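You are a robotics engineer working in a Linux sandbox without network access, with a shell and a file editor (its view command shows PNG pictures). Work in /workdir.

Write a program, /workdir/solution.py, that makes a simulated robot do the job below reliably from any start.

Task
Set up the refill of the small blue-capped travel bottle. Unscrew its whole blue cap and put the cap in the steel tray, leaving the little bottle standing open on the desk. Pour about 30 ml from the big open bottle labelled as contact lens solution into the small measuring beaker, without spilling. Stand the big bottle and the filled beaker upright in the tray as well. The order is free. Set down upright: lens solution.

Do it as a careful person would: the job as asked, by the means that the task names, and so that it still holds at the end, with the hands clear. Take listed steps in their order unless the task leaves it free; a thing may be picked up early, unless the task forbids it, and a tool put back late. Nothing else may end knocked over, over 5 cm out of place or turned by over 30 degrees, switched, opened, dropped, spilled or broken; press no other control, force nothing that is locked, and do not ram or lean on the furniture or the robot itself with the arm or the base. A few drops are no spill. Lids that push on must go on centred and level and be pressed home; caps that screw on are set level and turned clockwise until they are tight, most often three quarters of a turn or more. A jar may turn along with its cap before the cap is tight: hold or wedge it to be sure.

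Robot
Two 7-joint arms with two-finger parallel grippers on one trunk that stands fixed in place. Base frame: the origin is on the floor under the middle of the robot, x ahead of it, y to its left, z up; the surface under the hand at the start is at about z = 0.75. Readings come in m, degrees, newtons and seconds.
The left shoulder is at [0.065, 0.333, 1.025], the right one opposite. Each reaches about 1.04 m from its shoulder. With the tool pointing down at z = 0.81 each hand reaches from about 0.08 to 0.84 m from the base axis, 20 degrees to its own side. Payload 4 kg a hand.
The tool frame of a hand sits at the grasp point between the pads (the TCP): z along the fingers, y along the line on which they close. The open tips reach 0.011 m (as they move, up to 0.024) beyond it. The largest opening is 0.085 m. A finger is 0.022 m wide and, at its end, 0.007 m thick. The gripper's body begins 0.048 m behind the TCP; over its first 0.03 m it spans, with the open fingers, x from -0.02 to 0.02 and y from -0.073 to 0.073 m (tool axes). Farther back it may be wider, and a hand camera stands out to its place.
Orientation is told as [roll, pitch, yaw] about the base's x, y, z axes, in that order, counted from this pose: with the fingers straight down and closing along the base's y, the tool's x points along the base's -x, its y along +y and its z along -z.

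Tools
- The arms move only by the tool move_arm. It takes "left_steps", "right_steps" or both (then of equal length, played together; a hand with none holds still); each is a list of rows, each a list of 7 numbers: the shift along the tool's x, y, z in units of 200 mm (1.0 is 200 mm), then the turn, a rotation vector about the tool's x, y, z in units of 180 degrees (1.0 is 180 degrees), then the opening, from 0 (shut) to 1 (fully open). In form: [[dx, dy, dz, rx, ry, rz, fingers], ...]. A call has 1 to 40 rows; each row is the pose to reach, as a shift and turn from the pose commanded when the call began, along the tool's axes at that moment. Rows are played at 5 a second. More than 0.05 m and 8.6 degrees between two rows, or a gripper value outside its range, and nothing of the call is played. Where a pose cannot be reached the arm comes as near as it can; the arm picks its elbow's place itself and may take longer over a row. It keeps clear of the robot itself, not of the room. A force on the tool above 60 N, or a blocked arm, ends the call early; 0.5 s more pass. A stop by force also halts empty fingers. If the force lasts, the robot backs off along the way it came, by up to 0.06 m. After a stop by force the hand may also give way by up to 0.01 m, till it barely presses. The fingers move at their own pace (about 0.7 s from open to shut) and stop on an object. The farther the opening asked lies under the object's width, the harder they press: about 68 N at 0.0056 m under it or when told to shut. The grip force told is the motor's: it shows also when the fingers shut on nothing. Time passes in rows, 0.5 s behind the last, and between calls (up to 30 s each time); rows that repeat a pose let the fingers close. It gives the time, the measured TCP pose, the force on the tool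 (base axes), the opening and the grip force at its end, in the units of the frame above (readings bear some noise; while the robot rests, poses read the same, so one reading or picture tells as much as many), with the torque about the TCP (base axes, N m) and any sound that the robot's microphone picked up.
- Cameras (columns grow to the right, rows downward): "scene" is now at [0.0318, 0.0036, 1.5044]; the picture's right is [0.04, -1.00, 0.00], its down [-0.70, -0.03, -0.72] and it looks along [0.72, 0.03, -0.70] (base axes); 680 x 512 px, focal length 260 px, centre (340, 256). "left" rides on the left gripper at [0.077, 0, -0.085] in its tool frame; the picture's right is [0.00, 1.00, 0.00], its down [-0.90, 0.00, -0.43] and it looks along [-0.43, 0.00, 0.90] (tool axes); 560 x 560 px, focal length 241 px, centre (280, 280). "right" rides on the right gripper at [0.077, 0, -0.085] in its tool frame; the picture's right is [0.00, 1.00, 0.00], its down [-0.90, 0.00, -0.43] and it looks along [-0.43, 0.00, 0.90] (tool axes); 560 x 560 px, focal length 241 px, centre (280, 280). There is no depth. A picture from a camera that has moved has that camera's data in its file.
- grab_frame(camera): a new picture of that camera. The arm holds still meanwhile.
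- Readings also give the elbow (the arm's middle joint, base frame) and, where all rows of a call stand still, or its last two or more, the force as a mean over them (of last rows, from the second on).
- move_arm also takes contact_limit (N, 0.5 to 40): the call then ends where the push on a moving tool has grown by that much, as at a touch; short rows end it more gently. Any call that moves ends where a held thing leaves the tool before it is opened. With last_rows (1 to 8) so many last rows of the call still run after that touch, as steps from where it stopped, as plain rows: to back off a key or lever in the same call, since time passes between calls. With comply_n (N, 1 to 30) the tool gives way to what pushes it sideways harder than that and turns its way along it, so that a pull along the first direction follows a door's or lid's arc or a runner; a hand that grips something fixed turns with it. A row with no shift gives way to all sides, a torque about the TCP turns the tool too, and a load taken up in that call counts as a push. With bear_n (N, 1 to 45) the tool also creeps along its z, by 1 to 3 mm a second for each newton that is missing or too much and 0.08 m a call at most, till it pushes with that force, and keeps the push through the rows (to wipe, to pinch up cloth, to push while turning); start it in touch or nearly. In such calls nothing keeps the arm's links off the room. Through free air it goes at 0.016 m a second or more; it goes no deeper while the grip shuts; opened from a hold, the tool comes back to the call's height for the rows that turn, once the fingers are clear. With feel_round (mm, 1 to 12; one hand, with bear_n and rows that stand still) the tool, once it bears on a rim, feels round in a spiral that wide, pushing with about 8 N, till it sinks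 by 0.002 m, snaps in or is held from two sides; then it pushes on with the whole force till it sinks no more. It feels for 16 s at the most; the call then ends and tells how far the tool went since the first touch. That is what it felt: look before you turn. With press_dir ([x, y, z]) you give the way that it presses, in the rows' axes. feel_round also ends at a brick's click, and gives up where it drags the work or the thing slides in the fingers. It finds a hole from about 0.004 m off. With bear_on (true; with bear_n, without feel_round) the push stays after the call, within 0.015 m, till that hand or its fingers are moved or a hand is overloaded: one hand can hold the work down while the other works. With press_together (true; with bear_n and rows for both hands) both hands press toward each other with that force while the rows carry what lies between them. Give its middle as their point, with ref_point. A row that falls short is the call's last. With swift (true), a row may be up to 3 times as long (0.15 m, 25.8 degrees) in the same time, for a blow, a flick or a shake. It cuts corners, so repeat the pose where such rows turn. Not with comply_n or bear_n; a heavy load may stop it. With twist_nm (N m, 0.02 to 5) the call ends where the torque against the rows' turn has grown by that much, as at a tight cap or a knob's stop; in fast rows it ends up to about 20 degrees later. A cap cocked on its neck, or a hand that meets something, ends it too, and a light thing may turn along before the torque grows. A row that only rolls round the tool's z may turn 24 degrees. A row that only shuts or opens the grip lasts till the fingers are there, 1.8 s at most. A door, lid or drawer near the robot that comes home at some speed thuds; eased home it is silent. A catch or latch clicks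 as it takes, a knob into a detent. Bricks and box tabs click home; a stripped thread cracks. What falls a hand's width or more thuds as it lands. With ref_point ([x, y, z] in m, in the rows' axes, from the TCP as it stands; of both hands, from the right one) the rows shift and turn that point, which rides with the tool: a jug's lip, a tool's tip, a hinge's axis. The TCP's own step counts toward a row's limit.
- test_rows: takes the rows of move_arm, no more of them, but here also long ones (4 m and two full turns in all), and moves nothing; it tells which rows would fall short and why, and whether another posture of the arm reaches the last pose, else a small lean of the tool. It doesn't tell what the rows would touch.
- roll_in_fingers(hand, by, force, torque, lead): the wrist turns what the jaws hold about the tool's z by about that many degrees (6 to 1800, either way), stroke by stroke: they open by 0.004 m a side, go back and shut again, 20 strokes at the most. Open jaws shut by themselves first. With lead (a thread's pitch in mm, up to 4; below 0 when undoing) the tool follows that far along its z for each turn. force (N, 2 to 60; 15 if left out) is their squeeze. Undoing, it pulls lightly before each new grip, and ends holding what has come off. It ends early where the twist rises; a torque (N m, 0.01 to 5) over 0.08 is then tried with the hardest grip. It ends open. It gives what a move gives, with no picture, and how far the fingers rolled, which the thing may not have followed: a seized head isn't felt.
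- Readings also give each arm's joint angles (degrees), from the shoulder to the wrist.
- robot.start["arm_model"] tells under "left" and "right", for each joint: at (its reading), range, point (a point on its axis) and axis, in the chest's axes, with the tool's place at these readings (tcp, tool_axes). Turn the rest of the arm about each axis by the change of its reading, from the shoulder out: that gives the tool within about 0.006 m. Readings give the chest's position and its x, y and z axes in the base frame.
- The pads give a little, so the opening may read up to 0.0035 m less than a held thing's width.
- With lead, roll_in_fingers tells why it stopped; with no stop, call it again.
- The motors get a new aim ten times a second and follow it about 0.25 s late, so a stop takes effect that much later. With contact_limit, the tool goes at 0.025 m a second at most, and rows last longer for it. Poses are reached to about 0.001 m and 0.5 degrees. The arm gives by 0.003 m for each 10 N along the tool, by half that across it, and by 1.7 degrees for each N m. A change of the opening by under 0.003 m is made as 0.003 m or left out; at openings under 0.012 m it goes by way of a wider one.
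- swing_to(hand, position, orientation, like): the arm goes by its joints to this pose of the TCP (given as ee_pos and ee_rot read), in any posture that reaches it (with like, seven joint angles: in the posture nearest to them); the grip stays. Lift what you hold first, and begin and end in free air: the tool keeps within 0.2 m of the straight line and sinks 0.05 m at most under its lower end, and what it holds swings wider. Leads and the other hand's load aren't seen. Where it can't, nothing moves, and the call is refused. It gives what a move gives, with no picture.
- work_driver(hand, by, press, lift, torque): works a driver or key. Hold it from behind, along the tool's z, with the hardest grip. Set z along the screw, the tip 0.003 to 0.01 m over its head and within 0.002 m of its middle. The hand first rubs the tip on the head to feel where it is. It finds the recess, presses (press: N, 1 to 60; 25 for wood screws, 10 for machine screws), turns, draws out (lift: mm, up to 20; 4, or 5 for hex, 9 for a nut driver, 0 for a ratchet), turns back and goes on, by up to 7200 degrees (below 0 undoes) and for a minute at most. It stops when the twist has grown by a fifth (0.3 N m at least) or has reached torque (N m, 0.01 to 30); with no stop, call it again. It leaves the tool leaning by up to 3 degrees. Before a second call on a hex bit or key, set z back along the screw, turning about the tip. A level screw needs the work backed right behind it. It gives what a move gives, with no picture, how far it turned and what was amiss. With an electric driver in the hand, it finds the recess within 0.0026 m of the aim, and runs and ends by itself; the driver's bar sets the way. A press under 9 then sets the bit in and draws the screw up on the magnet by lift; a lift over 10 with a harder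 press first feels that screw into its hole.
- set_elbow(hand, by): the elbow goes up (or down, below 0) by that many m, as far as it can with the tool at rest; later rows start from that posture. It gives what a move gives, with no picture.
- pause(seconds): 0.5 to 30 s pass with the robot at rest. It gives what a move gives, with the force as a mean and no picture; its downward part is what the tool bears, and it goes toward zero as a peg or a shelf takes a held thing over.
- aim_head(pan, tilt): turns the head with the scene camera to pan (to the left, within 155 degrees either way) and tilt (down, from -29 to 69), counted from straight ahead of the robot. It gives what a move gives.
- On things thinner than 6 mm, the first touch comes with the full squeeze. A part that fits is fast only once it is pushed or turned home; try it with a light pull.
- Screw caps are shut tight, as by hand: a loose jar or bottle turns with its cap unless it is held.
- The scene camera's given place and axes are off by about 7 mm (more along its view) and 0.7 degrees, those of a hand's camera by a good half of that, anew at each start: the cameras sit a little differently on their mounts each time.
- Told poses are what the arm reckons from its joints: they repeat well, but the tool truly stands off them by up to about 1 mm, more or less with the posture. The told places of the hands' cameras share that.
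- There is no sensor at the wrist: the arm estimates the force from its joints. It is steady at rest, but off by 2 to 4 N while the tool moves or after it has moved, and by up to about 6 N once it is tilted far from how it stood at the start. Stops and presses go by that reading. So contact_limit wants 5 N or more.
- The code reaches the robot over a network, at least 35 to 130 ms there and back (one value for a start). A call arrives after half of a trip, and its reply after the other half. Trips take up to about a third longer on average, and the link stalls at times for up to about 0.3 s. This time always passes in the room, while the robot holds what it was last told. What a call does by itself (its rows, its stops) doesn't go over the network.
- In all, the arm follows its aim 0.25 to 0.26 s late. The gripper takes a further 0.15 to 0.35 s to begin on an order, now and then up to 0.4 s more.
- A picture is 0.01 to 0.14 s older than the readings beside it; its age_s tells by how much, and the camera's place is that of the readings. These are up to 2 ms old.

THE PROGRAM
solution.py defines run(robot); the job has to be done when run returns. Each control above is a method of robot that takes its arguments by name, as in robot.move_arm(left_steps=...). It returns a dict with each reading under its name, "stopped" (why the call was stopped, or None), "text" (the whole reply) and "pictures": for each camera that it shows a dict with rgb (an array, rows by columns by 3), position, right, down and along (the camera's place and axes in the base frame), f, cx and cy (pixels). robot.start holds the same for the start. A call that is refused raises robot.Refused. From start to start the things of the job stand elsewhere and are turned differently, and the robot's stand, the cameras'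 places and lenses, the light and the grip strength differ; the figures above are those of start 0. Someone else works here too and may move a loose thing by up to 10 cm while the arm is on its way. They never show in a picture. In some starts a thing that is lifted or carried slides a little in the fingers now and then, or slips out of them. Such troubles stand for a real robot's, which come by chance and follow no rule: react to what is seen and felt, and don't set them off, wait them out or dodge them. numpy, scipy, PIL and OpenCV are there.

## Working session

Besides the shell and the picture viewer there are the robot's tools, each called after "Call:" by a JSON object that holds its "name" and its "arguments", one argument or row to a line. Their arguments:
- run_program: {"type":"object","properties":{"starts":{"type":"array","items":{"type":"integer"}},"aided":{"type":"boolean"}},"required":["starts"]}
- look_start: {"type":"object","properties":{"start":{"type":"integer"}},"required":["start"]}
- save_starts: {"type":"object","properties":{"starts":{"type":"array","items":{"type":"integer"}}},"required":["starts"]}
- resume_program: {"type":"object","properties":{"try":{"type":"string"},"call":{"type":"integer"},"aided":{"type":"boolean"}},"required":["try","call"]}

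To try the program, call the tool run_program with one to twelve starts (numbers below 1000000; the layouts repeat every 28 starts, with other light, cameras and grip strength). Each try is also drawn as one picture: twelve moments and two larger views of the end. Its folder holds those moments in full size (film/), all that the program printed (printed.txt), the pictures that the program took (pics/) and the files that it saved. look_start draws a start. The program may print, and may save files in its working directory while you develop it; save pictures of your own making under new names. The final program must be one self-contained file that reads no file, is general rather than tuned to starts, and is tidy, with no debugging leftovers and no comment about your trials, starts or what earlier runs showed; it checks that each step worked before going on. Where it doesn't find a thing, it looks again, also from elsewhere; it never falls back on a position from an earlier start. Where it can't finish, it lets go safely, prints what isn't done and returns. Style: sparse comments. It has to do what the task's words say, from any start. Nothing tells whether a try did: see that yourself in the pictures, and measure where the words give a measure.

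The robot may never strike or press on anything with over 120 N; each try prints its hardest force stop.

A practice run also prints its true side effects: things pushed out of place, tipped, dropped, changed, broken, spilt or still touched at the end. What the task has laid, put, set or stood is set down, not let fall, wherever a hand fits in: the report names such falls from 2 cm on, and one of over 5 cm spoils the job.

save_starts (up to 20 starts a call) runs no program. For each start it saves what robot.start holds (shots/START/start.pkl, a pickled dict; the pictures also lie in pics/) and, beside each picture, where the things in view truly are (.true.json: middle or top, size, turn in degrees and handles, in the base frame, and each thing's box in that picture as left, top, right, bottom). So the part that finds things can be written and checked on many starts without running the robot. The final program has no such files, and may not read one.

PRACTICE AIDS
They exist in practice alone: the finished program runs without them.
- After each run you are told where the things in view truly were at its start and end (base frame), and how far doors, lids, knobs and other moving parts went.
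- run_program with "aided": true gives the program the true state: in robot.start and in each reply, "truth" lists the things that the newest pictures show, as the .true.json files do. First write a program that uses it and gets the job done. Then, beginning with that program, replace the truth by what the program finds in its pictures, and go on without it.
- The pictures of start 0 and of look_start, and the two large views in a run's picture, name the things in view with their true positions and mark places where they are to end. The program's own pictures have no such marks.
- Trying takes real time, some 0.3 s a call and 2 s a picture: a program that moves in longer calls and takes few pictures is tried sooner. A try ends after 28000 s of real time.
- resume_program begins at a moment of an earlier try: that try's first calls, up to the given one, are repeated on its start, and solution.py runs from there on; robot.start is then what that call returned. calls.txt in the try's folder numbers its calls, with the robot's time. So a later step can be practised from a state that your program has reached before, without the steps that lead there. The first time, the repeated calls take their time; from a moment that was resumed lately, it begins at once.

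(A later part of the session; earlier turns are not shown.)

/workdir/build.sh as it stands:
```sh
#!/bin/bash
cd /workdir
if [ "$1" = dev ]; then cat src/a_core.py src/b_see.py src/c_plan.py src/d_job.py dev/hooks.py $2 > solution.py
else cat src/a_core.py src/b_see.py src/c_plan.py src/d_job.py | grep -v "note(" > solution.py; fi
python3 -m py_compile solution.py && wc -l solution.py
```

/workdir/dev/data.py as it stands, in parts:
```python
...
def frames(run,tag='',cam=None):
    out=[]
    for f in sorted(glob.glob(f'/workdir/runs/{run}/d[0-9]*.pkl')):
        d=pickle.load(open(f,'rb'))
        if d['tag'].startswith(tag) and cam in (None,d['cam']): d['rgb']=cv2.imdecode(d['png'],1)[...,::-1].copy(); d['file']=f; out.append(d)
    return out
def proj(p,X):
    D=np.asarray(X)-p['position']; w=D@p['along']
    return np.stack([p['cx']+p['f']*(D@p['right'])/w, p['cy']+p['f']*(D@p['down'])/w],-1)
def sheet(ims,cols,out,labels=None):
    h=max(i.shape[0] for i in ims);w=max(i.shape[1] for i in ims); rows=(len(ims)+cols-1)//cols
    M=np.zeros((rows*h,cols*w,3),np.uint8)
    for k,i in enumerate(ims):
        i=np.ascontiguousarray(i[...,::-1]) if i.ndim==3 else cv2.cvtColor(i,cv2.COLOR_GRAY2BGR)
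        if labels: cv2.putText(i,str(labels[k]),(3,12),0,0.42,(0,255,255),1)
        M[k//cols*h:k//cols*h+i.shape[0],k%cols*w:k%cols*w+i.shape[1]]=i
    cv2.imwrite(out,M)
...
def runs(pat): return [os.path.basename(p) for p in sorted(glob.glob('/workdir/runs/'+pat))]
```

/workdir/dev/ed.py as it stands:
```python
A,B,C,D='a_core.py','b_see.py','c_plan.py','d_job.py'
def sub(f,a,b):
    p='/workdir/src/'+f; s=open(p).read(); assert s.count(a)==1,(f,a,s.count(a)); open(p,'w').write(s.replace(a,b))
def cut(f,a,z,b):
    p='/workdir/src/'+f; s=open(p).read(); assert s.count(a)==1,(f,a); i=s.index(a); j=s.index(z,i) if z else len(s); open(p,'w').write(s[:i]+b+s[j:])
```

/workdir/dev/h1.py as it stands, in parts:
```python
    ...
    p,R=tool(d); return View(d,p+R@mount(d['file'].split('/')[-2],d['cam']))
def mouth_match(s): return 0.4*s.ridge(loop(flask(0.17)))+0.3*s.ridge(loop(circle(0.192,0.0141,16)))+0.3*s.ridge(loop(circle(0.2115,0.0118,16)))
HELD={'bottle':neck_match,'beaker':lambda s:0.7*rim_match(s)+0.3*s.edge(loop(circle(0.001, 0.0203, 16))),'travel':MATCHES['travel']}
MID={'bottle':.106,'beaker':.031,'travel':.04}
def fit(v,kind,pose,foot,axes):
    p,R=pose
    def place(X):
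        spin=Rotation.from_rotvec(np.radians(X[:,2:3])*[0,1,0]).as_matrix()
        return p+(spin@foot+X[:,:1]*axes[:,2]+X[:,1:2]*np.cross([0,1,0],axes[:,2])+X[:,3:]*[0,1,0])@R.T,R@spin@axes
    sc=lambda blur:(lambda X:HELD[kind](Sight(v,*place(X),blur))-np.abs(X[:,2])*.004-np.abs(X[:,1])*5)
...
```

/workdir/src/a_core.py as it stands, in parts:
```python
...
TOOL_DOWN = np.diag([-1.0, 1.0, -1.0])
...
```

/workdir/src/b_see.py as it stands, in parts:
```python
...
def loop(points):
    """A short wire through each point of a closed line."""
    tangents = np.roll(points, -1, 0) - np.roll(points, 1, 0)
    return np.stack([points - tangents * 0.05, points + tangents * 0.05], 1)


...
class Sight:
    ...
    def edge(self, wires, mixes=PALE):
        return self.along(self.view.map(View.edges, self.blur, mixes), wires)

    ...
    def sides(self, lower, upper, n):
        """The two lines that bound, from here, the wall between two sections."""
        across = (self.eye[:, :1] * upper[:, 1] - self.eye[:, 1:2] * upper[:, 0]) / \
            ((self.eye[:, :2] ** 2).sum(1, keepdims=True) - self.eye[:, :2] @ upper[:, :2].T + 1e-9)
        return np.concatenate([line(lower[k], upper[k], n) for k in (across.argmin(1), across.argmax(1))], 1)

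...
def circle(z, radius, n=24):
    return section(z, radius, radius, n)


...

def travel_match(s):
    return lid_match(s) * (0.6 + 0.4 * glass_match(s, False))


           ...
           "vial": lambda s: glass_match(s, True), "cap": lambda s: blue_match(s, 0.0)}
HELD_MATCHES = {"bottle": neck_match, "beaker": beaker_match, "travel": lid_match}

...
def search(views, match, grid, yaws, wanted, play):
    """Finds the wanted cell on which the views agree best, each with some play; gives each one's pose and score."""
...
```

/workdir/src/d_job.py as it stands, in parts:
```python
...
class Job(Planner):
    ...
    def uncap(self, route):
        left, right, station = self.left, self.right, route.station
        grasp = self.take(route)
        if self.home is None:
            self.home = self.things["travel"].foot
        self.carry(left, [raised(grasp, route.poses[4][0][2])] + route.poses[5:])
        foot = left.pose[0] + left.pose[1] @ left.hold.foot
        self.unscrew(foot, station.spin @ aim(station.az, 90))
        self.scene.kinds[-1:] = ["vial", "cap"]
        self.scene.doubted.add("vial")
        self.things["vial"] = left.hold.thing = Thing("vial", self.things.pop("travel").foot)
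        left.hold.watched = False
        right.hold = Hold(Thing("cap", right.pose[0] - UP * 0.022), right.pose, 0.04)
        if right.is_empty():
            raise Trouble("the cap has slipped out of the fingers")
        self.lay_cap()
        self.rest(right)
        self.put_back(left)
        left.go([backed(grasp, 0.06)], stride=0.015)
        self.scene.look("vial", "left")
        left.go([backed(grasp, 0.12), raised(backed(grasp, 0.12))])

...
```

View /workdir/v/a.png

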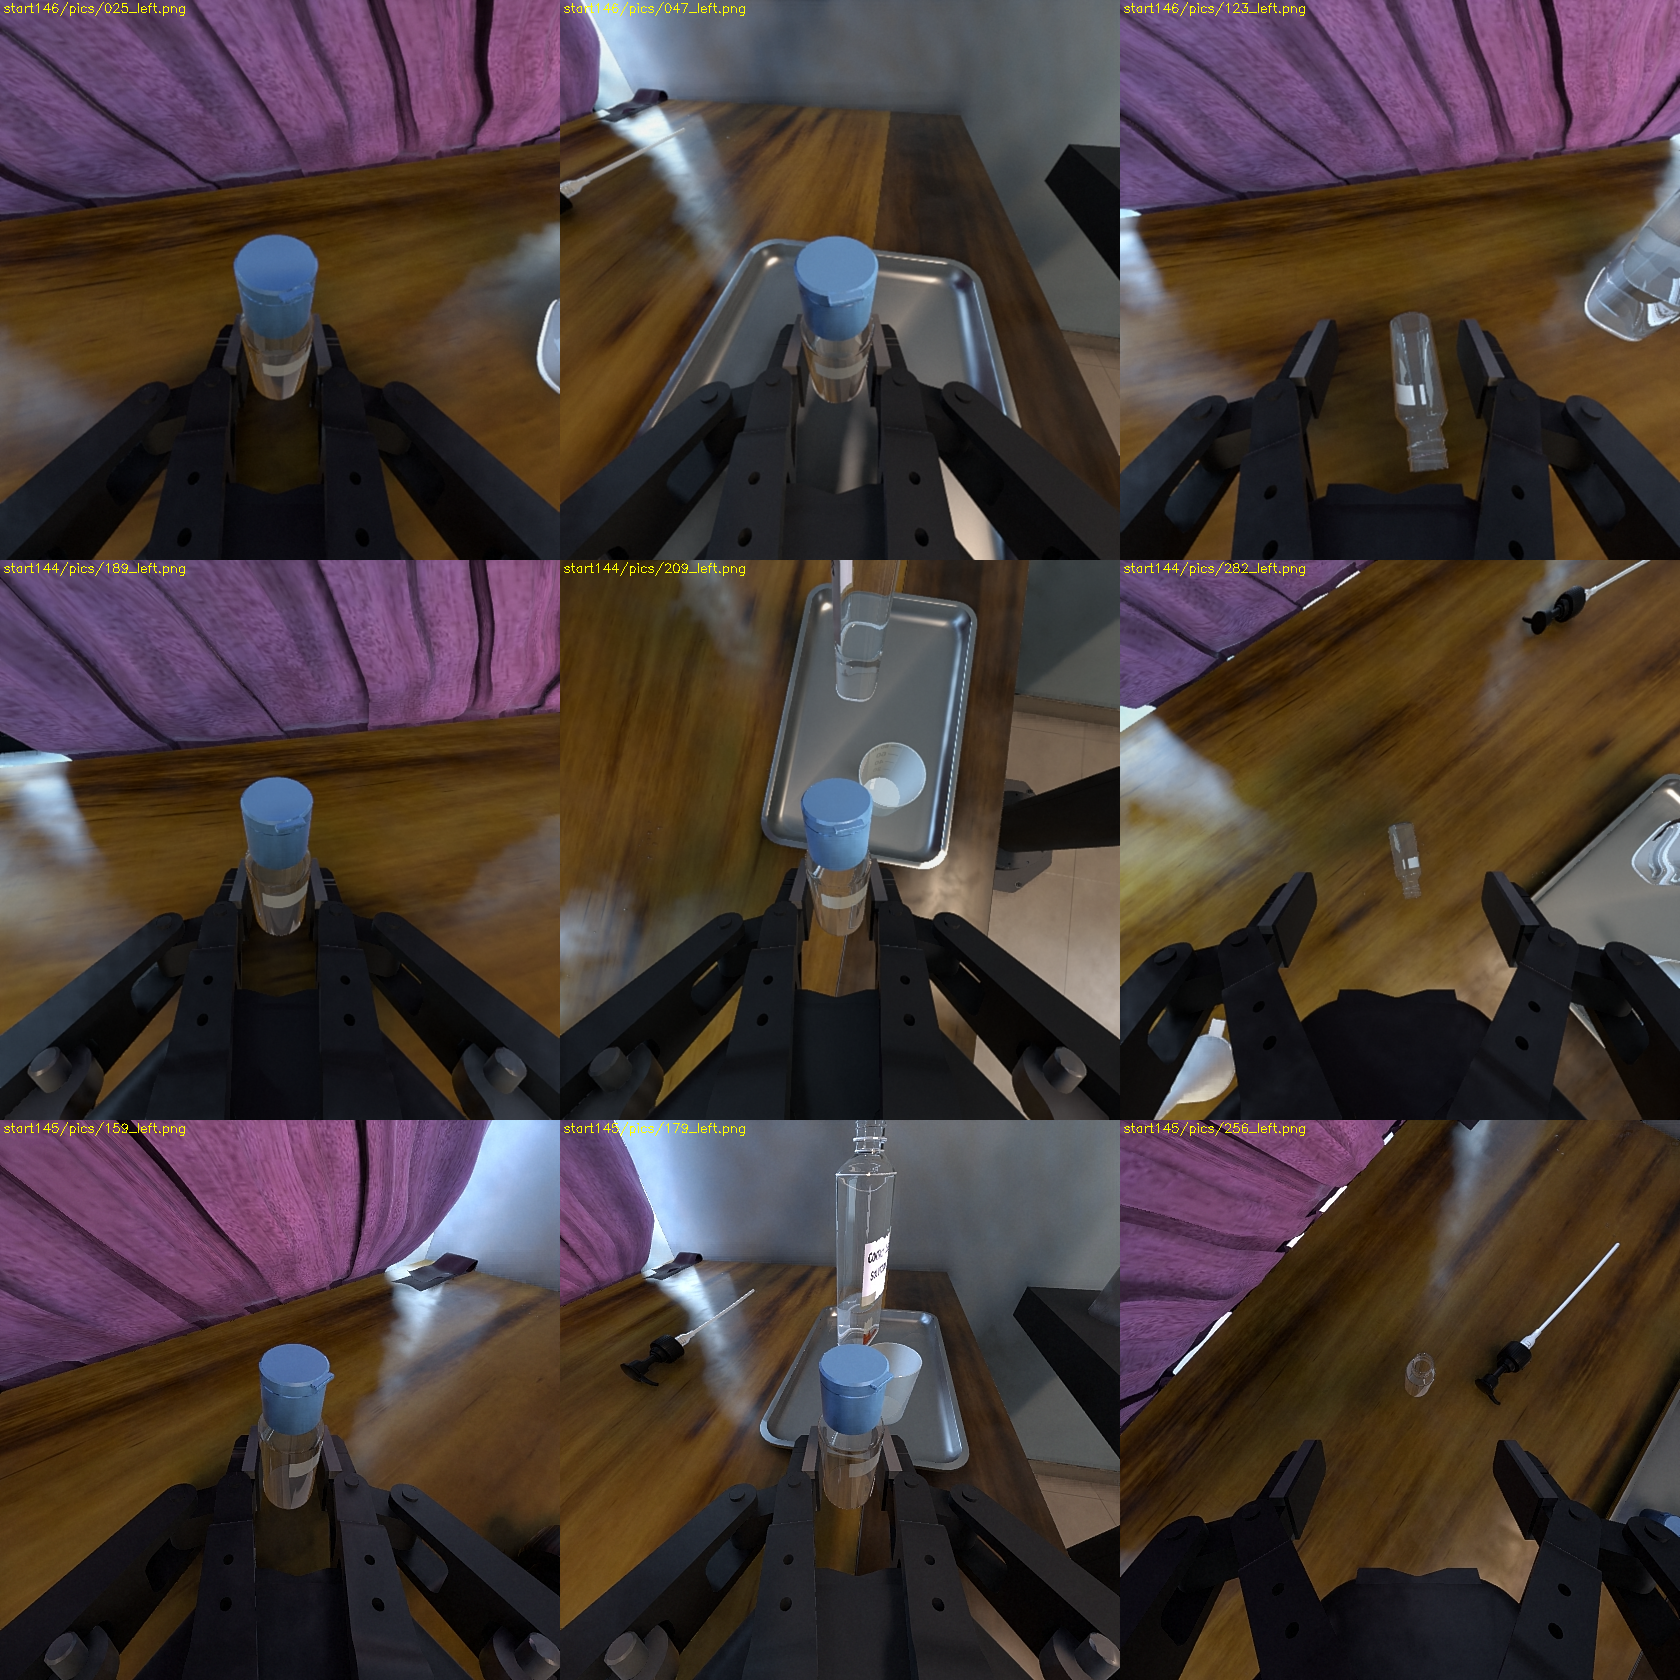

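```bash
cd /workdir; cat dev/hooks.py; cat dev/replay.py; cat dev/lg.sh; cd dev; python3 - <<'EOF'
from ed import *
sub(B,'''def travel_match(s):''','''def mouth_match(s):
    """The bare neck of the little bottle, from close by."""
    walls = s.sides(circle(0.03, 0.0137), circle(0.056, 0.0137), 5)
    neck = s.sides(circle(0.066, 0.0097), circle(0.079, 0.0097), 4)
    return 0.5 * s.edge(loop(circle(0.08, 0.0093))) + 0.25 * s.edge(neck) + 0.25 * s.edge(walls)


def travel_match(s):''')
sub(B,'"travel": lid_match}','"travel": lid_match, "vial": mouth_match}')
sub(D,'''        left.hold.watched = False
''','')
EOF
cd ..; ./build.sh dev
```

```text
import pickle
np.set_printoptions(precision=3, suppress=True, linewidth=200)
LOG, DEV = open('log.txt', 'w'), {'n': 0, 'truth': {}, 'job': None, 'tag': ''}
def note(*a): print(*[round(x, 3) if isinstance(x, float) else x for x in a], file=LOG, flush=True)
_job_init, _view = Job.__init__, Scene.view
def _init(s, robot):
    _job_init(s, robot); DEV['job'] = s
    grab = robot.grab_frame
    class Spy:
        def __getattr__(self, k): return getattr(robot, k)
        def grab_frame(self, camera):
            import sys
            rep = grab(camera=camera); p = dict(rep['pictures'][camera])
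            DEV['truth'].update({t['name']: t for t in rep.get('truth') or [] if 'centre' in t})
            p['png'] = cv2.imencode('.png', p.pop('rgb')[..., ::-1])[1]
            names = [sys._getframe(k).f_code.co_name for k in range(2, 5)]
            tag = ' '.join(n for n in names if n[0] != '<')
            holds = {h.name: dict(kind=h.hold.thing.kind, foot=h.hold.foot, axes=h.hold.axes, offset=h.hold.offset) for h in (s.left, s.right) if h.hold}
            pickle.dump(dict(p, cam=camera, tag=tag, truth=dict(DEV['truth']), holds=holds, tray=s.scene.tray, mounts=s.scene.mounts, head=s.scene.head_shift,
                             state={k: v for k, v in s.readings.items() if k not in ('pictures', 'arm_model', 'truth', 'text')},
                             things={k: (t.foot, t.yaw, t.lying) for k, t in s.things.items()}), open('d%03d.pkl' % DEV['n'], 'wb'))
            LOG.write('[%d %s %.0fs] ' % (DEV['n'], camera[0], s.readings['time_s'])); DEV['n'] += 1
            return rep
    s.scene.robot = Spy()
Job.__init__ = _init
import sys,time; sys.path.insert(0,'/workdir/dev')
for f in ('a_core','b_see','c_plan','d_job'): exec(compile(open(f'/workdir/src/{f}.py').read(),f,'exec'))
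from data import *
cv2.setNumThreads(1); np.set_printoptions(precision=2,suppress=True,linewidth=200)
LOGS=[]
def note(*a): LOGS.append(a)
START=pickle.load(open('/workdir/shots/0/start.pkl','rb'))
NAME={'bottle':'lens solution bottle','beaker':'measuring beaker','travel':'blue-capped travel bottle','vial':'blue-capped travel bottle','cap':'bottle cap','tray':'steel tray'}
def true(d,k):
    t=d['truth'][NAME[k]]; return vec(*t['centre'][:2],t['foot_top_z'][0],t['yaw'])
class Fake:
    class Refused(Exception): pass
    def __init__(s): s.start=START; s.pics={}
    def grab_frame(s,camera): return {'pictures':{camera:s.pics[camera]}}
def show(job,fr):
    job.readings.update(fr[-1]['state']); job.robot.pics.update({d['cam']:d for d in fr})
def opened(run):
    job=Job(Fake()); fr=frames(run,'survey')[:3]; show(job,fr)
    for h in(job.left,job.right): job.scene.calibrate(h)
    return job
#!/bin/bash
# lg.sh run pattern
sed -E 's/(\[[0-9]+ [lrs] [0-9]+s\] )+(\[[0-9]+ [lrs] [0-9]+s\] )/\2/' /workdir/runs/$1/log.txt | grep -E "$2" | sed "s/'name': //; s/'size': \[[^]]*\], //; s/'foot_top_z.*//; s/stopped in row//" | cut -c1-${3:-170}
1668 solution.py
```

Call:
{"name": "run_program", "arguments": {
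  "starts": [146,145,144,137],
  "aided": true
}}

```text
start 146: the program ran to its end; ended at 494 s after 237 calls; force stops 0; side effects: none; picture: runs/039_start146/film.png
truly, at the start (base frame, m): blue-capped travel bottle middle [0.829, 0.116, 0.79], turned -80.0 degrees; steel tray top [0.47, 0.02, 0.753], turned -92.0 degrees; lens solution bottle middle [0.791, -0.06, 0.856], turned -59.0 degrees; measuring beaker middle [0.647, 0.324, 0.781], turned 89.0 degrees; funnel middle [0.65, 0.529, 0.781], turned -50.0 degrees; steel tray middle [0.47, 0.02, 0.759], turned -90.0 degrees
truly, at the end (base frame, m): blue-capped travel bottle middle [0.826, 0.117, 0.79], turned -91.0 degrees; steel tray top [0.47, 0.02, 0.753], turned -92.0 degrees; lens solution bottle middle [0.497, -0.05, 0.86], turned -90.0 degrees; measuring beaker middle [0.451, 0.096, 0.785], turned 90.0 degrees
truly, parts that move: blue flip lid turns from 0 (shut) to 150 (open) degrees: -0 at the start, -0 to -0 on the way, -0 at the end; pump head slides from 0 (shut) to 13 (open) mm: -0 at the start, -0 to -0 on the way, -0 at the end; pink flip lid turns from 0 (shut) to 150 (open) degrees: -0 at the start, -0 to -0 on the way, -0 at the end
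The beaker holds about 31 ml.

start 145: the program ran to its end; ended at 464 s after 225 calls; force stops 0; side effects: none; picture: runs/039_start145/film.png
truly, at the start (base frame, m): blue-capped travel bottle middle [0.829, -0.005, 0.79], turned -80.0 degrees; steel tray top [0.47, -0.1, 0.753], turned -92.0 degrees; lens solution bottle middle [0.79, -0.204, 0.856], turned -151.0 degrees; measuring beaker middle [0.774, -0.069, 0.781], turned 128.0 degrees; steel tray middle [0.47, -0.1, 0.759], turned -90.0 degrees; screw pump middle [0.709, -0.167, 0.767], turned -9.0 degrees
truly, at the end (base frame, m): blue-capped travel bottle middle [0.83, -0.005, 0.79], turned -86.0 degrees; steel tray top [0.47, -0.1, 0.753], turned -92.0 degrees; lens solution bottle middle [0.494, -0.169, 0.86], turned -101.0 degrees; measuring beaker middle [0.45, -0.028, 0.785], turned 96.0 degrees; blue flip lid middle [0.426, -0.154, 0.776], turned to -0.0 degrees (shut 0.0, open 150.0); bottle cap middle [0.426, -0.154, 0.764], turned -143.0 degrees
truly, parts that move: blue flip lid turns from 0 (shut) to 150 (open) degrees: -0 at the start, -0 to 0.4 on the way, -0 at the end; pump head slides from 0 (shut) to 13 (open) mm: -0 at the start, -0 to -0 on the way, -0 at the end
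The beaker holds about 31 ml.

start 144: the program ran to its end; ended at 541 s after 286 calls; force stops 0; side effects: none; picture: runs/039_start144/film.png
truly, at the start (base frame, m): blue-capped travel bottle middle [0.929, 0.175, 0.79], turned -80.0 degrees; steel tray top [0.57, 0.079, 0.753], turned -92.0 degrees; lens solution bottle middle [0.671, 0.259, 0.856], turned 172.0 degrees; measuring beaker middle [0.843, 0.194, 0.781], turned 97.0 degrees; steel tray middle [0.57, 0.079, 0.759], turned -90.0 degrees
truly, at the end (base frame, m): blue-capped travel bottle middle [0.931, 0.175, 0.79], turned -85.0 degrees; steel tray top [0.57, 0.079, 0.753], turned -92.0 degrees; lens solution bottle middle [0.596, 0.017, 0.86], turned 90.0 degrees; measuring beaker middle [0.549, 0.152, 0.785], turned 66.0 degrees
truly, parts that move: blue flip lid turns from 0 (shut) to 150 (open) degrees: -0 at the start, -0 to 0.1 on the way, -0 at the end; pump head slides from 0 (shut) to 13 (open) mm: -0 at the start, -0 to -0 on the way, -0 at the end
Trouble: the bottle has slid in the fingers
The beaker holds about 28 ml.

start 137: the program ran to its end; ended at 564 s after 264 calls; force stops 0; side effects: none; picture: runs/039_start137/film.png
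truly, at the start (base frame, m): blue-capped travel bottle middle [0.835, 0.045, 0.79], turned -80.0 degrees; steel tray top [0.476, -0.05, 0.753], turned -92.0 degrees; lens solution bottle middle [0.606, -0.339, 0.856], turned 79.0 degrees; measuring beaker middle [0.708, 0.111, 0.781], turned 96.0 degrees; steel tray middle [0.476, -0.05, 0.759], turned -90.0 degrees
truly, at the end (base frame, m): blue-capped travel bottle middle [0.834, 0.044, 0.79], turned -79.0 degrees; steel tray top [0.476, -0.05, 0.753], turned -92.0 degrees; lens solution bottle middle [0.503, -0.115, 0.86], turned 90.0 degrees; measuring beaker middle [0.458, 0.024, 0.785], turned 97.0 degrees; blue flip lid middle [0.444, -0.134, 0.776], turned to -0.0 degrees (shut 0.0, open 150.0); bottle cap middle [0.444, -0.134, 0.764], turned -129.0 degrees
truly, parts that move: blue flip lid turns from 0 (shut) to 150 (open) degrees: -0 at the start, -0 to -0 on the way, -0 at the end; pump head slides from 0 (shut) to 13 (open) mm: -0 at the start, -0 to -0 on the way, -0 at the end
Trouble: the beaker is not where it was
The beaker holds about 29 ml.
```

```bash
cd /workdir; for s in 146 145 144 137; do echo == $s; bash dev/lg.sh 039_start$s "hold vial|down|look vial|TROUBLE|DOSE" 150; done; sed -n 1,60p dev/data.py
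```

```text
== 146
cap down 2.425
down  6 (right hand): the force on the tool changed by as muc [ 0.    -0.     0.003] [0.4, -0.7, 0.7] 0.025
[18 l 207s]   hold vial [-4.69  -0.375  9.75 ] -15.0 0.707 0.596
[19 l 209s]   hold vial [ 0.635 -0.25   0.812] 7.875 0.631 0.612
[20 l 212s]   hold vial [-4.211 -0.25   4.064] -6.75 0.668 0.578
[21 l 214s]   hold vial [ 1.09  -0.25  -1.854] 8.625 0.771 0.639
[22 l 216s]   hold vial [ 1.802 -0.25  -0.255] -4.125 0.79 0.69
down  9 (left hand): the force on the tool changed by as much [0.    0.    0.001] [-0.9, -0.8, -0.1] 0.027
[23 l 224s]   look vial [-0.004  0.001  0.   ] 0.958
down  6 (left hand): the force on the tool changed by as much [ 0.001 -0.     0.007] [-0.8, -1.1, 0.5] 0.025
down  8 (left hand): the force on the tool changed by as much [ 0.001 -0.     0.001] [-0.4, -0.7, 1.2] 0.049
DOSE 87.00 x0 -> 0.0
DOSE 88.50 x6 -> 0.0
DOSE 90.00 x6 -> 0.0
DOSE 91.50 x6 -> 0.0
DOSE 93.00 x6 -> 9.3
DOSE 93.60 x6 -> 18.7
DOSE 94.17 x3 -> 24.9
DOSE 94.57 x0 -> 27.2
DOSE 94.89 x0 -> 31.2
down  8 (left hand): the force on the tool changed by as much [0.    0.    0.002] [-0.5, -0.7, 1.2] 0.043
== 145
cap down 0.913
down  6 (right hand): the force on the tool changed by as muc [-0.    -0.001  0.003] [0.5, -1.8, 0.6] 0.022
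[17 l 198s]   hold vial [ 1.875 -0.375 -2.232] -3.0 0.721 0.621
[18 l 201s]   hold vial [-0.659 -0.25  -2.682] 17.25 0.652 0.524
[19 l 204s]   hold vial [ 1.72  -0.125 -1.914] -3.0 0.759 0.659
down  8 (left hand): the force on the tool changed by as much [0.001 0.    0.003] [2.4, 1.8, 1.1] 0.027
[20 l 212s]   look vial [0.001 0.001 0.   ] 0.952
down  8 (left hand): the force on the tool changed by as much [-0.    -0.001  0.003] [0.3, 0.1, -0.4] 0.025
down  8 (left hand): the force on the tool changed by as much [ 0.001 -0.     0.001] [1.6, 0.1, 0.7] 0.049
DOSE 87.00 x0 -> 0.0
DOSE 88.50 x6 -> 0.0
DOSE 90.00 x6 -> 0.0
DOSE 91.50 x6 -> 7.2
DOSE 92.26 x6 -> 16.1
DOSE 92.83 x5 -> 26.0
DOSE 93.36 x0 -> 31.2
down  8 (left hand): the force on the tool changed by as much [ 0.    -0.001  0.001] [2.3, 1.7, 1.6] 0.043
== 144
down  6 (left hand): the force on the tool changed by as much [ 0.001 -0.001  0.005] [-0.5, -1.0, 0.4] 0.025
down  8 (left hand): the force on the tool changed by as much [-0.001 -0.     0.   ] [1.2, 0.9, 0.6] 0.048
cap down 3.057
down  6 (right hand): the force on the tool changed by as muc [-0.    -0.     0.006] [-1.2, -0.7, -1.6] 0.025
[41 l 307s]   hold vial [ 0.765 -0.125  5.406] -5.625 0.672 0.583
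[42 l 310s]   hold vial [ 2.055 -0.25  -0.915] -1.875 0.728 0.608
[43 l 312s]   hold vial [ 2.436 -0.25  -1.905] 0.0 0.711 0.608
[44 l 315s]   hold vial [ 2.156 -0.25  -3.149] 11.625 0.679 0.582
[45 l 317s]   hold vial [ 2.687  0.    -5.028] 3.375 0.724 0.649
down  9 (left hand): the force on the tool changed by as much [0.001 0.    0.003] [1.3, 2.3, -1.1] 0.027
[46 l 324s]   look vial [ 0.002 -0.001  0.   ] 1.02
TROUBLE the bottle has slid in the fingers
down  8 (left hand): the force on the tool changed by as much [0.001 0.    0.001] [0.0, 0.2, -0.5] 0.043
DOSE 87.00 x0 -> 0.0
DOSE 88.50 x6 -> 0.0
DOSE 90.00 x6 -> 0.0
DOSE 91.50 x6 -> 0.0
DOSE 93.00 x6 -> 8.2
DOSE 93.67 x6 -> 20.3
DOSE 94.24 x2 -> 19.7
DOSE 95.74 x2 -> 23.7
DOSE 96.37 x0 -> 23.7
DOSE 97.87 x0 -> 28.3
down  8 (left hand): the force on the tool changed by as much [-0. -0. -0.] [0.9, 0.0, 1.1] 0.043
== 137
cap down 2.94
down  5 (right hand): the force on the tool changed by as muc [ 0.    -0.001  0.005] [0.9, -1.5, -1.6] 0.025
[18 l 200s]   hold vial [-0.1    0.125  2.234] -5.25 0.673 0.615
[19 l 202s]   hold vial [ 1.345 -0.125 -0.052] -3.375 0.647 0.547
[20 l 204s]   hold vial [0.382 0.375 1.472] -3.75 0.669 0.574
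[21 l 206s]   hold vial [1.777 0.125 0.303] -3.375 0.766 0.654
[22 l 209s]   hold vial [1.675 0.25  0.075] -2.625 0.771 0.671
down  9 (left hand): the force on the tool changed by as much [0.001 0.    0.002] [0.0, 2.6, -0.7] 0.027
[23 l 217s]   look vial [-0.001 -0.001  0.   ] 0.983
down  6 (right hand): the force on the tool changed by as muc [ 0.    -0.     0.004] [1.0, -0.4, -4.6] 0.024
TROUBLE the beaker is not where it was
down  7 (left hand): the force on the tool changed by as much [ 0.    -0.001  0.002] [-0.2, 1.3, 0.1] 0.049
DOSE 87.00 x0 -> 0.0
DOSE 88.50 x6 -> 0.0
DOSE 90.00 x6 -> 0.0
DOSE 91.50 x6 -> 2.5
DOSE 92.83 x6 -> 12.9
DOSE 93.40 x6 -> 23.7
DOSE 93.99 x0 -> 29.5
down  7 (left hand): the force on the tool changed by as much [ 0. -0.  0.] [-4.4, -1.2, 0.7] 0.043
import pickle,glob,cv2,numpy as np,sys,os
def load(f):
    d=pickle.load(open(f,'rb')); d['rgb']=cv2.imdecode(d['png'],1)[...,::-1].copy(); d['file']=f; return d
def frames(run,tag='',cam=None):
    out=[]
    for f in sorted(glob.glob(f'/workdir/runs/{run}/d[0-9]*.pkl')):
        d=pickle.load(open(f,'rb'))
        if d['tag'].startswith(tag) and cam in (None,d['cam']): d['rgb']=cv2.imdecode(d['png'],1)[...,::-1].copy(); d['file']=f; out.append(d)
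    return out
def proj(p,X):
    D=np.asarray(X)-p['position']; w=D@p['along']
    return np.stack([p['cx']+p['f']*(D@p['right'])/w, p['cy']+p['f']*(D@p['down'])/w],-1)
def sheet(ims,cols,out,labels=None):
    h=max(i.shape[0] for i in ims);w=max(i.shape[1] for i in ims); rows=(len(ims)+cols-1)//cols
    M=np.zeros((rows*h,cols*w,3),np.uint8)
    for k,i in enumerate(ims):
        i=np.ascontiguousarray(i[...,::-1]) if i.ndim==3 else cv2.cvtColor(i,cv2.COLOR_GRAY2BGR)
        if labels: cv2.putText(i,str(labels[k]),(3,12),0,0.42,(0,255,255),1)
        M[k//cols*h:k//cols*h+i.shape[0],k%cols*w:k%cols*w+i.shape[1]]=i
    cv2.imwrite(out,M)
def crop(d,X,half,size):
    "square crop round the point X, half in metres"
    u,v=proj(d,X); r=half*d['f']/((np.asarray(X)-d['position'])@d['along']); k=size/(2*r)
    M=np.array([[k,0,size/2-k*(u-.5)-.5],[0,k,size/2-k*(v-.5)-.5]])
    return cv2.warpAffine(d['rgb'],M,(size,size),flags=cv2.INTER_CUBIC)
if __name__=='__main__':
    fr=frames(sys.argv[1],sys.argv[2]); sc=float(sys.argv[4]) if len(sys.argv)>4 else 1
    if len(sys.argv)>5: fr=eval('fr['+sys.argv[5]+']')
    sheet([cv2.resize(d['rgb'],None,fx=sc,fy=sc,interpolation=cv2.INTER_AREA) for d in fr],int(sys.argv[3]),'/workdir/v/a.png',[d['file'][-8:-4]+' '+d['tag'] for d in fr])
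def runs(pat): return [os.path.basename(p) for p in sorted(glob.glob('/workdir/runs/'+pat))]
```

```bash
cd /workdir; bash dev/lg.sh 039_start144 "hold bottle|gauge|TROUBLE|DOSE|grip|DO " 150; cd dev; cat > n3.py <<'EOF'
exec(open('/workdir/dev/replay.py').read())
ims=[];lab=[]
for run in runs('039_*'):
    for d in frames(run,'see_hold put_back uncap'):
        st=d['state']; p=np.array(st['left_ee_pos']); R=Rotation.from_euler('xyz',st['left_ee_rot'],degrees=True).as_matrix()@TOOL_DOWN
        h=d['holds']['left']; d2=dict(d,position=p+R@d['mounts']['left'])
        im=cv2.resize(d['rgb'][210:410,200:360],None,fx=2,fy=2,interpolation=cv2.INTER_CUBIC).copy()
        for z,r in((0.08,0.0093),(0.056,0.0137),(0.001,0.0137)):
            for u,v in proj(d2,p+(h['foot']+circle(z,r,10)@h['axes'].T)@R.T): cv2.circle(im,(int((u-200)*2),int((v-210)*2)),1,(255,0,0),-1)
        ims.append(im); lab.append(run[-3:]+d['file'][-8:-4])
sheet(ims[:18],6,'/workdir/v/a.png',lab)
EOF
python3 n3.py
```

```text
DO put bottle
grip neck 0.025 49.1 [-0.2, -0.5, 3.8]
DO put beaker
grip beaker 0.048 28.4 [1.1, 0.8, -0.2]
DO uncap travel
grip travel 0.028 48.9 [1.9, 2.1, -2.5]
DO pour bottle
grip body 0.044 48.1 [0.5, -0.2, -0.1]
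[52 l 363s]   hold bottle [ 0.547 -1.25  -1.94 ] -2.25 0.947 0.603
[53 l 364s]   hold bottle [0.06  0.    0.243] -2.25 0.945 0.845
[54 l 367s]   hold bottle [0.06  0.    0.243] -2.625 0.923 0.832
[55 l 370s]   hold bottle [-4.909  0.75  -3.156] 0.75 1.073 0.973
[56 l 373s]   hold bottle [-8.363  0.5   -6.675] 4.125 0.938 0.838
[57 l 375s]   hold bottle [-8.606  0.5   -6.615] 4.125 0.929 0.829
[58 l 377s]   hold bottle [-8.788  0.625 -6.311] 4.125 0.833 0.721
[59 l 377s]   gauge [ 0.938 -0.563  0.563] 1.155 0.8
  hold bottle [-8.788  0.625 -6.311] 3.75 0.819 0.71
[60 l 382s]   gauge [-0.563  0.563  1.312] 1.178 1.2
  hold bottle [-13.333   0.625 -10.074] 7.125 0.732 0.636
TROUBLE the bottle has slid in the fingers
[61 l 383s]   hold bottle [-13.697   0.625  -9.468] 6.75 0.674 0.521
[62 l 385s]   hold bottle [-15.393   0.5   -13.167] 10.875 0.694 0.23
[63 l 387s]   hold bottle [-19.817   0.875 -16.444] 14.625 0.907 0.349
[64 l 391s]   hold bottle [-19.514   0.75  -16.262] 14.25 0.953 0.331
[65 l 393s]   hold bottle [-19.271   0.75  -16.323] 13.875 0.954 0.329
[66 l 396s]   hold bottle [-19.211   0.875 -16.08 ] 13.5 0.906 0.296
DO pour bottle
grip body 0.043 48.5 [0.7, 1.6, 0.2]
[72 l 437s]   hold bottle [ 0.668 -0.875 -1.455] -2.25 1.111 1.011
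[73 l 438s]   hold bottle [-3.393  0.25  -3.276] 0.75 1.066 0.966
[74 l 441s]   hold bottle [-3.455  0.25  -2.488] -0.375 1.018 0.963
[75 l 443s]   hold bottle [-3.393  0.125 -3.276] 0.75 1.076 0.976
[76 l 446s]   hold bottle [-3.94   0.125 -2.367] -0.75 0.853 0.753
[77 l 449s]   hold bottle [-4.061  0.125 -1.822] -1.5 0.829 0.727
[78 l 450s]   hold bottle [-4.122  0.125 -2.064] -1.125 0.675 0.589
[79 l 450s]   gauge [ 0.    -0.75   0.938] 1.161 0.8
  hold bottle [-4.546 -0.    -1.701] -1.125 0.7 0.598
[80 l 455s]   gauge [0.188 0.375 1.312] 1.192 0.8
  hold bottle [-4.729 -0.125 -1.398] -1.5 0.723 0.623
DOSE 87.00 x0 -> 0.0
[81 l 461s]   gauge [ 0.188 -0.188  0.938] 1.184 0.8
  hold bottle [-4.729 -0.125 -1.398] -1.5 0.722 0.622
DOSE 88.50 x6 -> 0.0
[82 l 467s]   gauge [-0.188  0.     0.938] 1.156 1.2
  hold bottle [-4.486 -0.    -1.458] -1.5 0.714 0.607
DOSE 90.00 x6 -> 0.0
[83 l 473s]   gauge [0.    0.188 0.938] 1.165 1.2
  hold bottle [-3.878  0.25  -4.186] 2.625 0.7 0.597
DOSE 91.50 x6 -> 0.0
[84 l 479s]   gauge [0.188 0.    1.5  ] 1.19 8.0
  hold bottle [-3.635  0.125 -4.247] 2.25 0.702 0.597
DOSE 93.00 x6 -> 8.2
[85 l 487s]   gauge [0.    0.188 0.938] 1.199 17.2
  hold bottle [-6.482  0.125 -8.432] 5.625 0.83 0.73
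DOSE 93.67 x6 -> 20.3
[86 l 493s]   gauge [-0.188  0.     1.312] 1.204 16.8
  hold bottle [-6.24   0.125 -8.493] 5.25 0.777 0.68
DOSE 94.24 x2 -> 19.7
[87 l 499s]   gauge [0.    0.    1.312] 1.189 19.6
  hold bottle [-8.665  0.125 -8.919] 5.25 0.722 0.622
DOSE 95.74 x2 -> 23.7
[88 l 505s]   gauge [0.  0.  1.5] 1.213 19.6
  hold bottle [-8.422  0.125 -8.979] 4.875 0.709 0.615
DOSE 96.37 x0 -> 23.7
[89 l 512s]   gauge [0.    0.    1.125] 1.216 22.8
  hold bottle [-8.605  0.    -8.676] 5.25 0.731 0.631
DOSE 97.87 x0 -> 28.3
[90 l 513s]   hold bottle [-8.362  0.125 -8.737] 5.25 0.714 0.614
[91 l 515s]   hold bottle [-8.18  0.   -9.04] 5.25 0.869 0.769
[92 l 518s]   hold bottle [ -7.632   0.375 -12.01 ] 9.0 0.923 0.799
[93 l 521s]   hold bottle [ -7.269   0.375 -11.586] 8.25 1.034 0.869
[94 l 523s]   hold bottle [ -7.451   0.375 -11.283] 8.25 0.989 0.891
[95 l 526s]   hold bottle [-11.938   0.5   -10.679] 6.75 1.035 0.909
```

View /workdir/v/a.png

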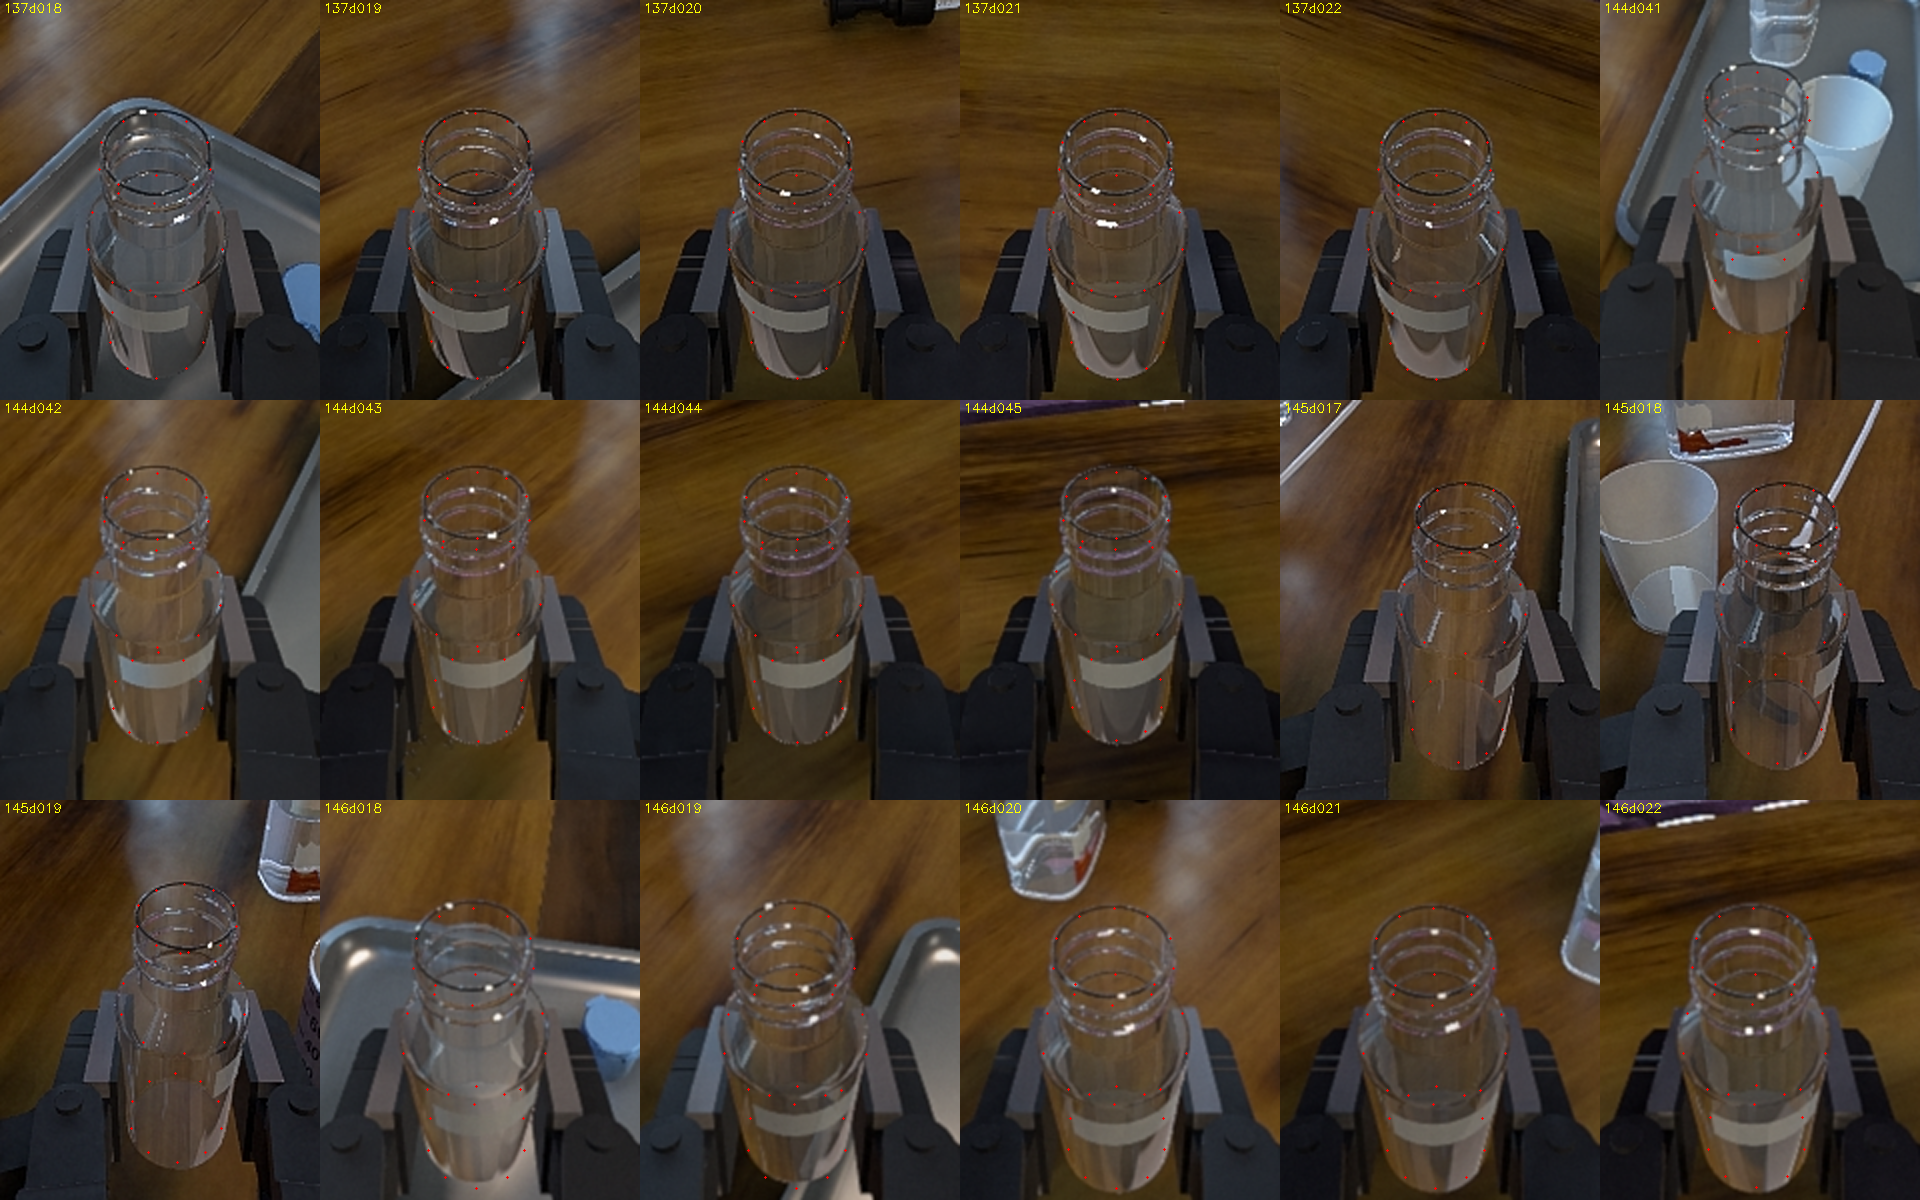

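```bash
cd /workdir; python3 - <<'EOF'
import glob,re
for f in sorted(glob.glob('runs/*/log.txt')):
    L=[l for l in open(f) if 'hold travel' in l or 'hold beaker' in l]
    rows=[]
    for l in L:
        m=re.search(r'\[(\d+) . (\d+)s\]\s+hold (\w+) \[([^\]]*)\] (\S+) (\S+)',l)
        if m: rows.append((m[1],m[2],m[3],[round(float(x),1) for x in m[4].split()],m[5],m[6]))
    for kind in('travel','beaker'):
        R=[r for r in rows if r[2]==kind]
        if any(abs(r[3][0])>4.5 or abs(r[3][2])>5 for r in R[1:]):
            print(f.split('/')[1],kind,' '.join('#%s(%s,%s,p%s)'%(r[0],r[3][0],r[3][2],r[4]) for r in R)[:520])
EOF
cat dev/lay.py | head -40
```

```text
017_start57 travel #7(-2.0,-0.8,p1.157) #8(-1.9,-0.6,p1.156) #10(-1.7,-0.9,p1.134) #11(-2.2,-1.5,p1.16) #12(-2.4,0.1,p1.176) #24(-0.9,-6.9,p0.815) #25(-3.5,-0.7,p1.202) #27(-3.3,-1.4,p1.185) #28(-3.1,-1.7,p1.171) #29(-3.3,-2.2,p1.128) #37(-0.7,-0.3,p1.137) #38(-0.4,1.0,p1.102) #39(-0.3,0.7,p1.179) #40(-0.4,0.4,p1.186) #41(-0.2,3.9,p1.187) #42(-0.0,3.6,p1.18)
017_start61 beaker #119(0.7,-0.0,p0.952) #120(0.5,0.2,p1.011) #122(0.2,0.2,p0.909) #123(0.0,0.0,p0.707) #124(-0.7,0.4,p0.632) #140(-3.0,-4.2,p0.117) #141(-23.0,37.6,p0.221) #143(-8.0,2.0,p0.321) #144(-7.3,2.3,p0.414) #145(-8.8,7.2,p0.537) #146(-4.3,2.3,p0.811) #147(-4.6,2.3,p0.716) #148(-4.6,2.0,p0.558) #149(-3.9,1.9,p0.552) #159(1.6,-1.9,p0.545) #160(2.3,-2.3,p0.652) #162(3.0,-2.4,p0.754) #163(3.2,-2.5,p0.797) #164(3.2,-2.5,p0.974) #165(3.4,-2.4,p1.039)
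018_start67 beaker #38(0.7,1.1,p0.95) #39(0.8,1.3,p0.904) #41(4.6,-3.9,p1.104) #42(4.6,-3.9,p1.004) #43(4.6,-3.9,p1.027)
019_start86 travel #28(-2.5,0.0,p1.129) #29(-2.5,1.7,p1.068) #30(-2.4,0.8,p1.155) #31(-2.4,0.8,p1.16) #32(-2.3,5.9,p1.063) #33(-2.7,2.6,p1.075) #34(-2.6,2.2,p1.091)
021_start7 travel #7(-0.9,-1.5,p1.19) #8(-0.7,-0.3,p1.189) #9(-0.9,-1.5,p1.148) #10(-0.8,-2.9,p1.18) #11(-1.0,-5.3,p1.144) #12(-0.6,-4.4,p1.162) #13(-1.0,-3.4,p1.155) #14(-1.0,-3.4,p1.16)
022_start0 travel #7(-0.6,0.5,p1.144) #8(-0.7,-0.3,p1.146) #9(-0.6,0.5,p1.156) #10(-0.6,0.5,p1.161) #11(-0.7,0.9,p1.179) #12(-0.8,1.2,p1.165) #13(-0.9,1.8,p1.158) #14(-1.0,2.1,p1.158) #25(1.0,-5.1,p1.064) #26(0.7,-6.3,p1.072) #27(1.2,-4.6,p1.079) #28(1.2,-4.6,p1.079) #29(1.3,-3.3,p1.058) #30(1.7,-2.4,p1.083) #31(1.7,-2.4,p1.086) #32(1.2,-2.7,p1.082)
022_start3 travel #7(-0.8,0.1,p1.158) #8(-1.1,-1.2,p1.153) #9(-0.7,-0.3,p1.161) #10(-1.0,-0.4,p1.15) #11(-0.8,1.2,p1.165) #12(-0.8,0.6,p1.176) #13(-1.0,0.2,p1.18) #14(-0.9,-0.2,p1.167) #39(6.3,0.7,p0.656) #40(9.5,-5.4,p0.743) #41(9.7,-8.6,p0.801) #42(8.7,-11.7,p0.795) #43(9.0,-12.3,p0.802) #57(-1.7,0.3,p0.665) #58(-1.6,1.6,p0.677) #59(-2.2,-1.9,p0.7) #60(-1.8,-2.0,p0.704) #61(-13.4,7.2,p0.638) #62(-13.3,6.7,p0.77) #63(-14.0,10.9,p0.769) #64(-13.4,7.8,p0.724) #65(-13.7,8.7,p0.708) #79(6.3,1.3,p0.635) #80(5.9,-5.9,p0.72) #81(9.5,-11.3
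022_start6 travel #7(-0.2,-1.6,p1.155) #8(-0.1,-0.2,p1.145) #9(-0.4,-1.5,p1.157) #10(-0.3,-0.1,p1.142) #11(0.1,0.8,p1.174) #12(-0.2,-0.5,p1.172) #13(-0.1,1.1,p1.169) #14(-0.3,-0.1,p1.163) #25(1.1,-6.2,p1.085) #26(1.0,-7.0,p1.09) #27(1.1,-6.2,p1.091) #28(0.9,-5.9,p1.077) #29(1.7,-4.1,p1.103) #30(1.3,-4.4,p1.095) #31(0.9,-5.9,p1.094) #32(1.6,-3.7,p1.064)
034_start3 beaker #47(0.1,-0.2,p-0.375) #48(-0.3,0.1,p-0.375) #50(1.8,-7.3,p-21.375) #60(-0.0,0.7,p0.75) #61(0.0,0.0,p0.75) #63(0.0,0.0,p1.125) #64(-0.0,0.0,p0.75) #65(-0.0,0.0,p0.75)
034_start5 travel #7(-0.9,3.5,p-2.625) #8(-0.3,-7.0,p12.375) #9(0.7,-14.0,p21.75) #10(-0.2,-7.6,p13.125) #11(-0.2,-7.6,p13.125) #42(-0.8,-1.8,p8.625) #43(0.0,0.0,p8.625) #44(0.1,0.2,p8.625) #45(0.1,0.2,p7.5) #46(-0.0,0.6,p7.5) #47(-0.1,0.3,p8.625) #48(-0.1,0.3,p8.25) #49(-0.1,0.3,p8.625)

# dev only: lays things on their side and has them stood up again; falls back on the truth
import traceback
TN = {'beaker': 'measuring beaker', 'travel': 'blue-capped travel bottle', 'vial': 'blue-capped travel bottle'}
def lay(job, kind, rng):
    thing, grip = job.things[kind], 'beaker' if kind == 'beaker' else 'travel'
    for _ in range(8):
        t = job.scene.tray[0]
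        spot = vec(t[0] + rng.uniform(0.14, 0.36), t[1] + rng.uniform(-0.08, 0.22), DESK)
        if rng.random() < 0.2: spot = job.tray_spot(rng.uniform(-.02, .02), rng.uniform(-.07, .07))
        yaw = rng.uniform(0, 360); plans = []
        for hand in (job.left, job.right):
            radial = bearing(thing.foot - hand.chain.shoulder)
            plans.append(job.transfer(hand, grip, kind, [(radial + off, dip, Thing(kind, spot, yaw, True), abs(off) / 80) for off in range(-48, 49, 24) for dip in (22, 32, 45)]))
        route = cheapest(plans)
        if route and route.cost < 6: break
    else: return None
    note('LAY', kind, spot, yaw); job.put(route); DEV['laid'] = yaw
    job.things[kind] = Thing(kind, spot + [*rng.normal(size=2) * 0.035, 0]); job.scene.doubted.add(kind)
    return route.goal
def run(robot):
    job = Job(robot); rng = np.random.default_rng(int(robot.start['left_ee_pos'][0] * 1e4))
    job.rest(); job.readings.update(robot.aim_head(pan=0, tilt=47))
    for hand in (job.left, job.right): job.scene.calibrate(hand)
    job.survey(); places = DESK_PLACES
    globals()['DESK_PLACES'] = ()
    def attempt(do, route):
        try: do(route)
        except (Trouble, robot.Refused) as t: note('TROUBLE', t); print('Trouble', t); job.let_go()
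    for kind in ORDER:
        if kind == 'uncap':
            route = job.plan_cap()
            if route: attempt(job.uncap, route)
            job.survey(); continue
        if not job.scene.stands(kind): continue
        try: goal = lay(job, kind, rng)
        except Trouble as t: note('TROUBLE', t); job.let_go(); job.survey(); continue
        if not goal: continue
        job.survey()
        t = DEV['truth'][TN[kind]]; th = job.things[kind]
```

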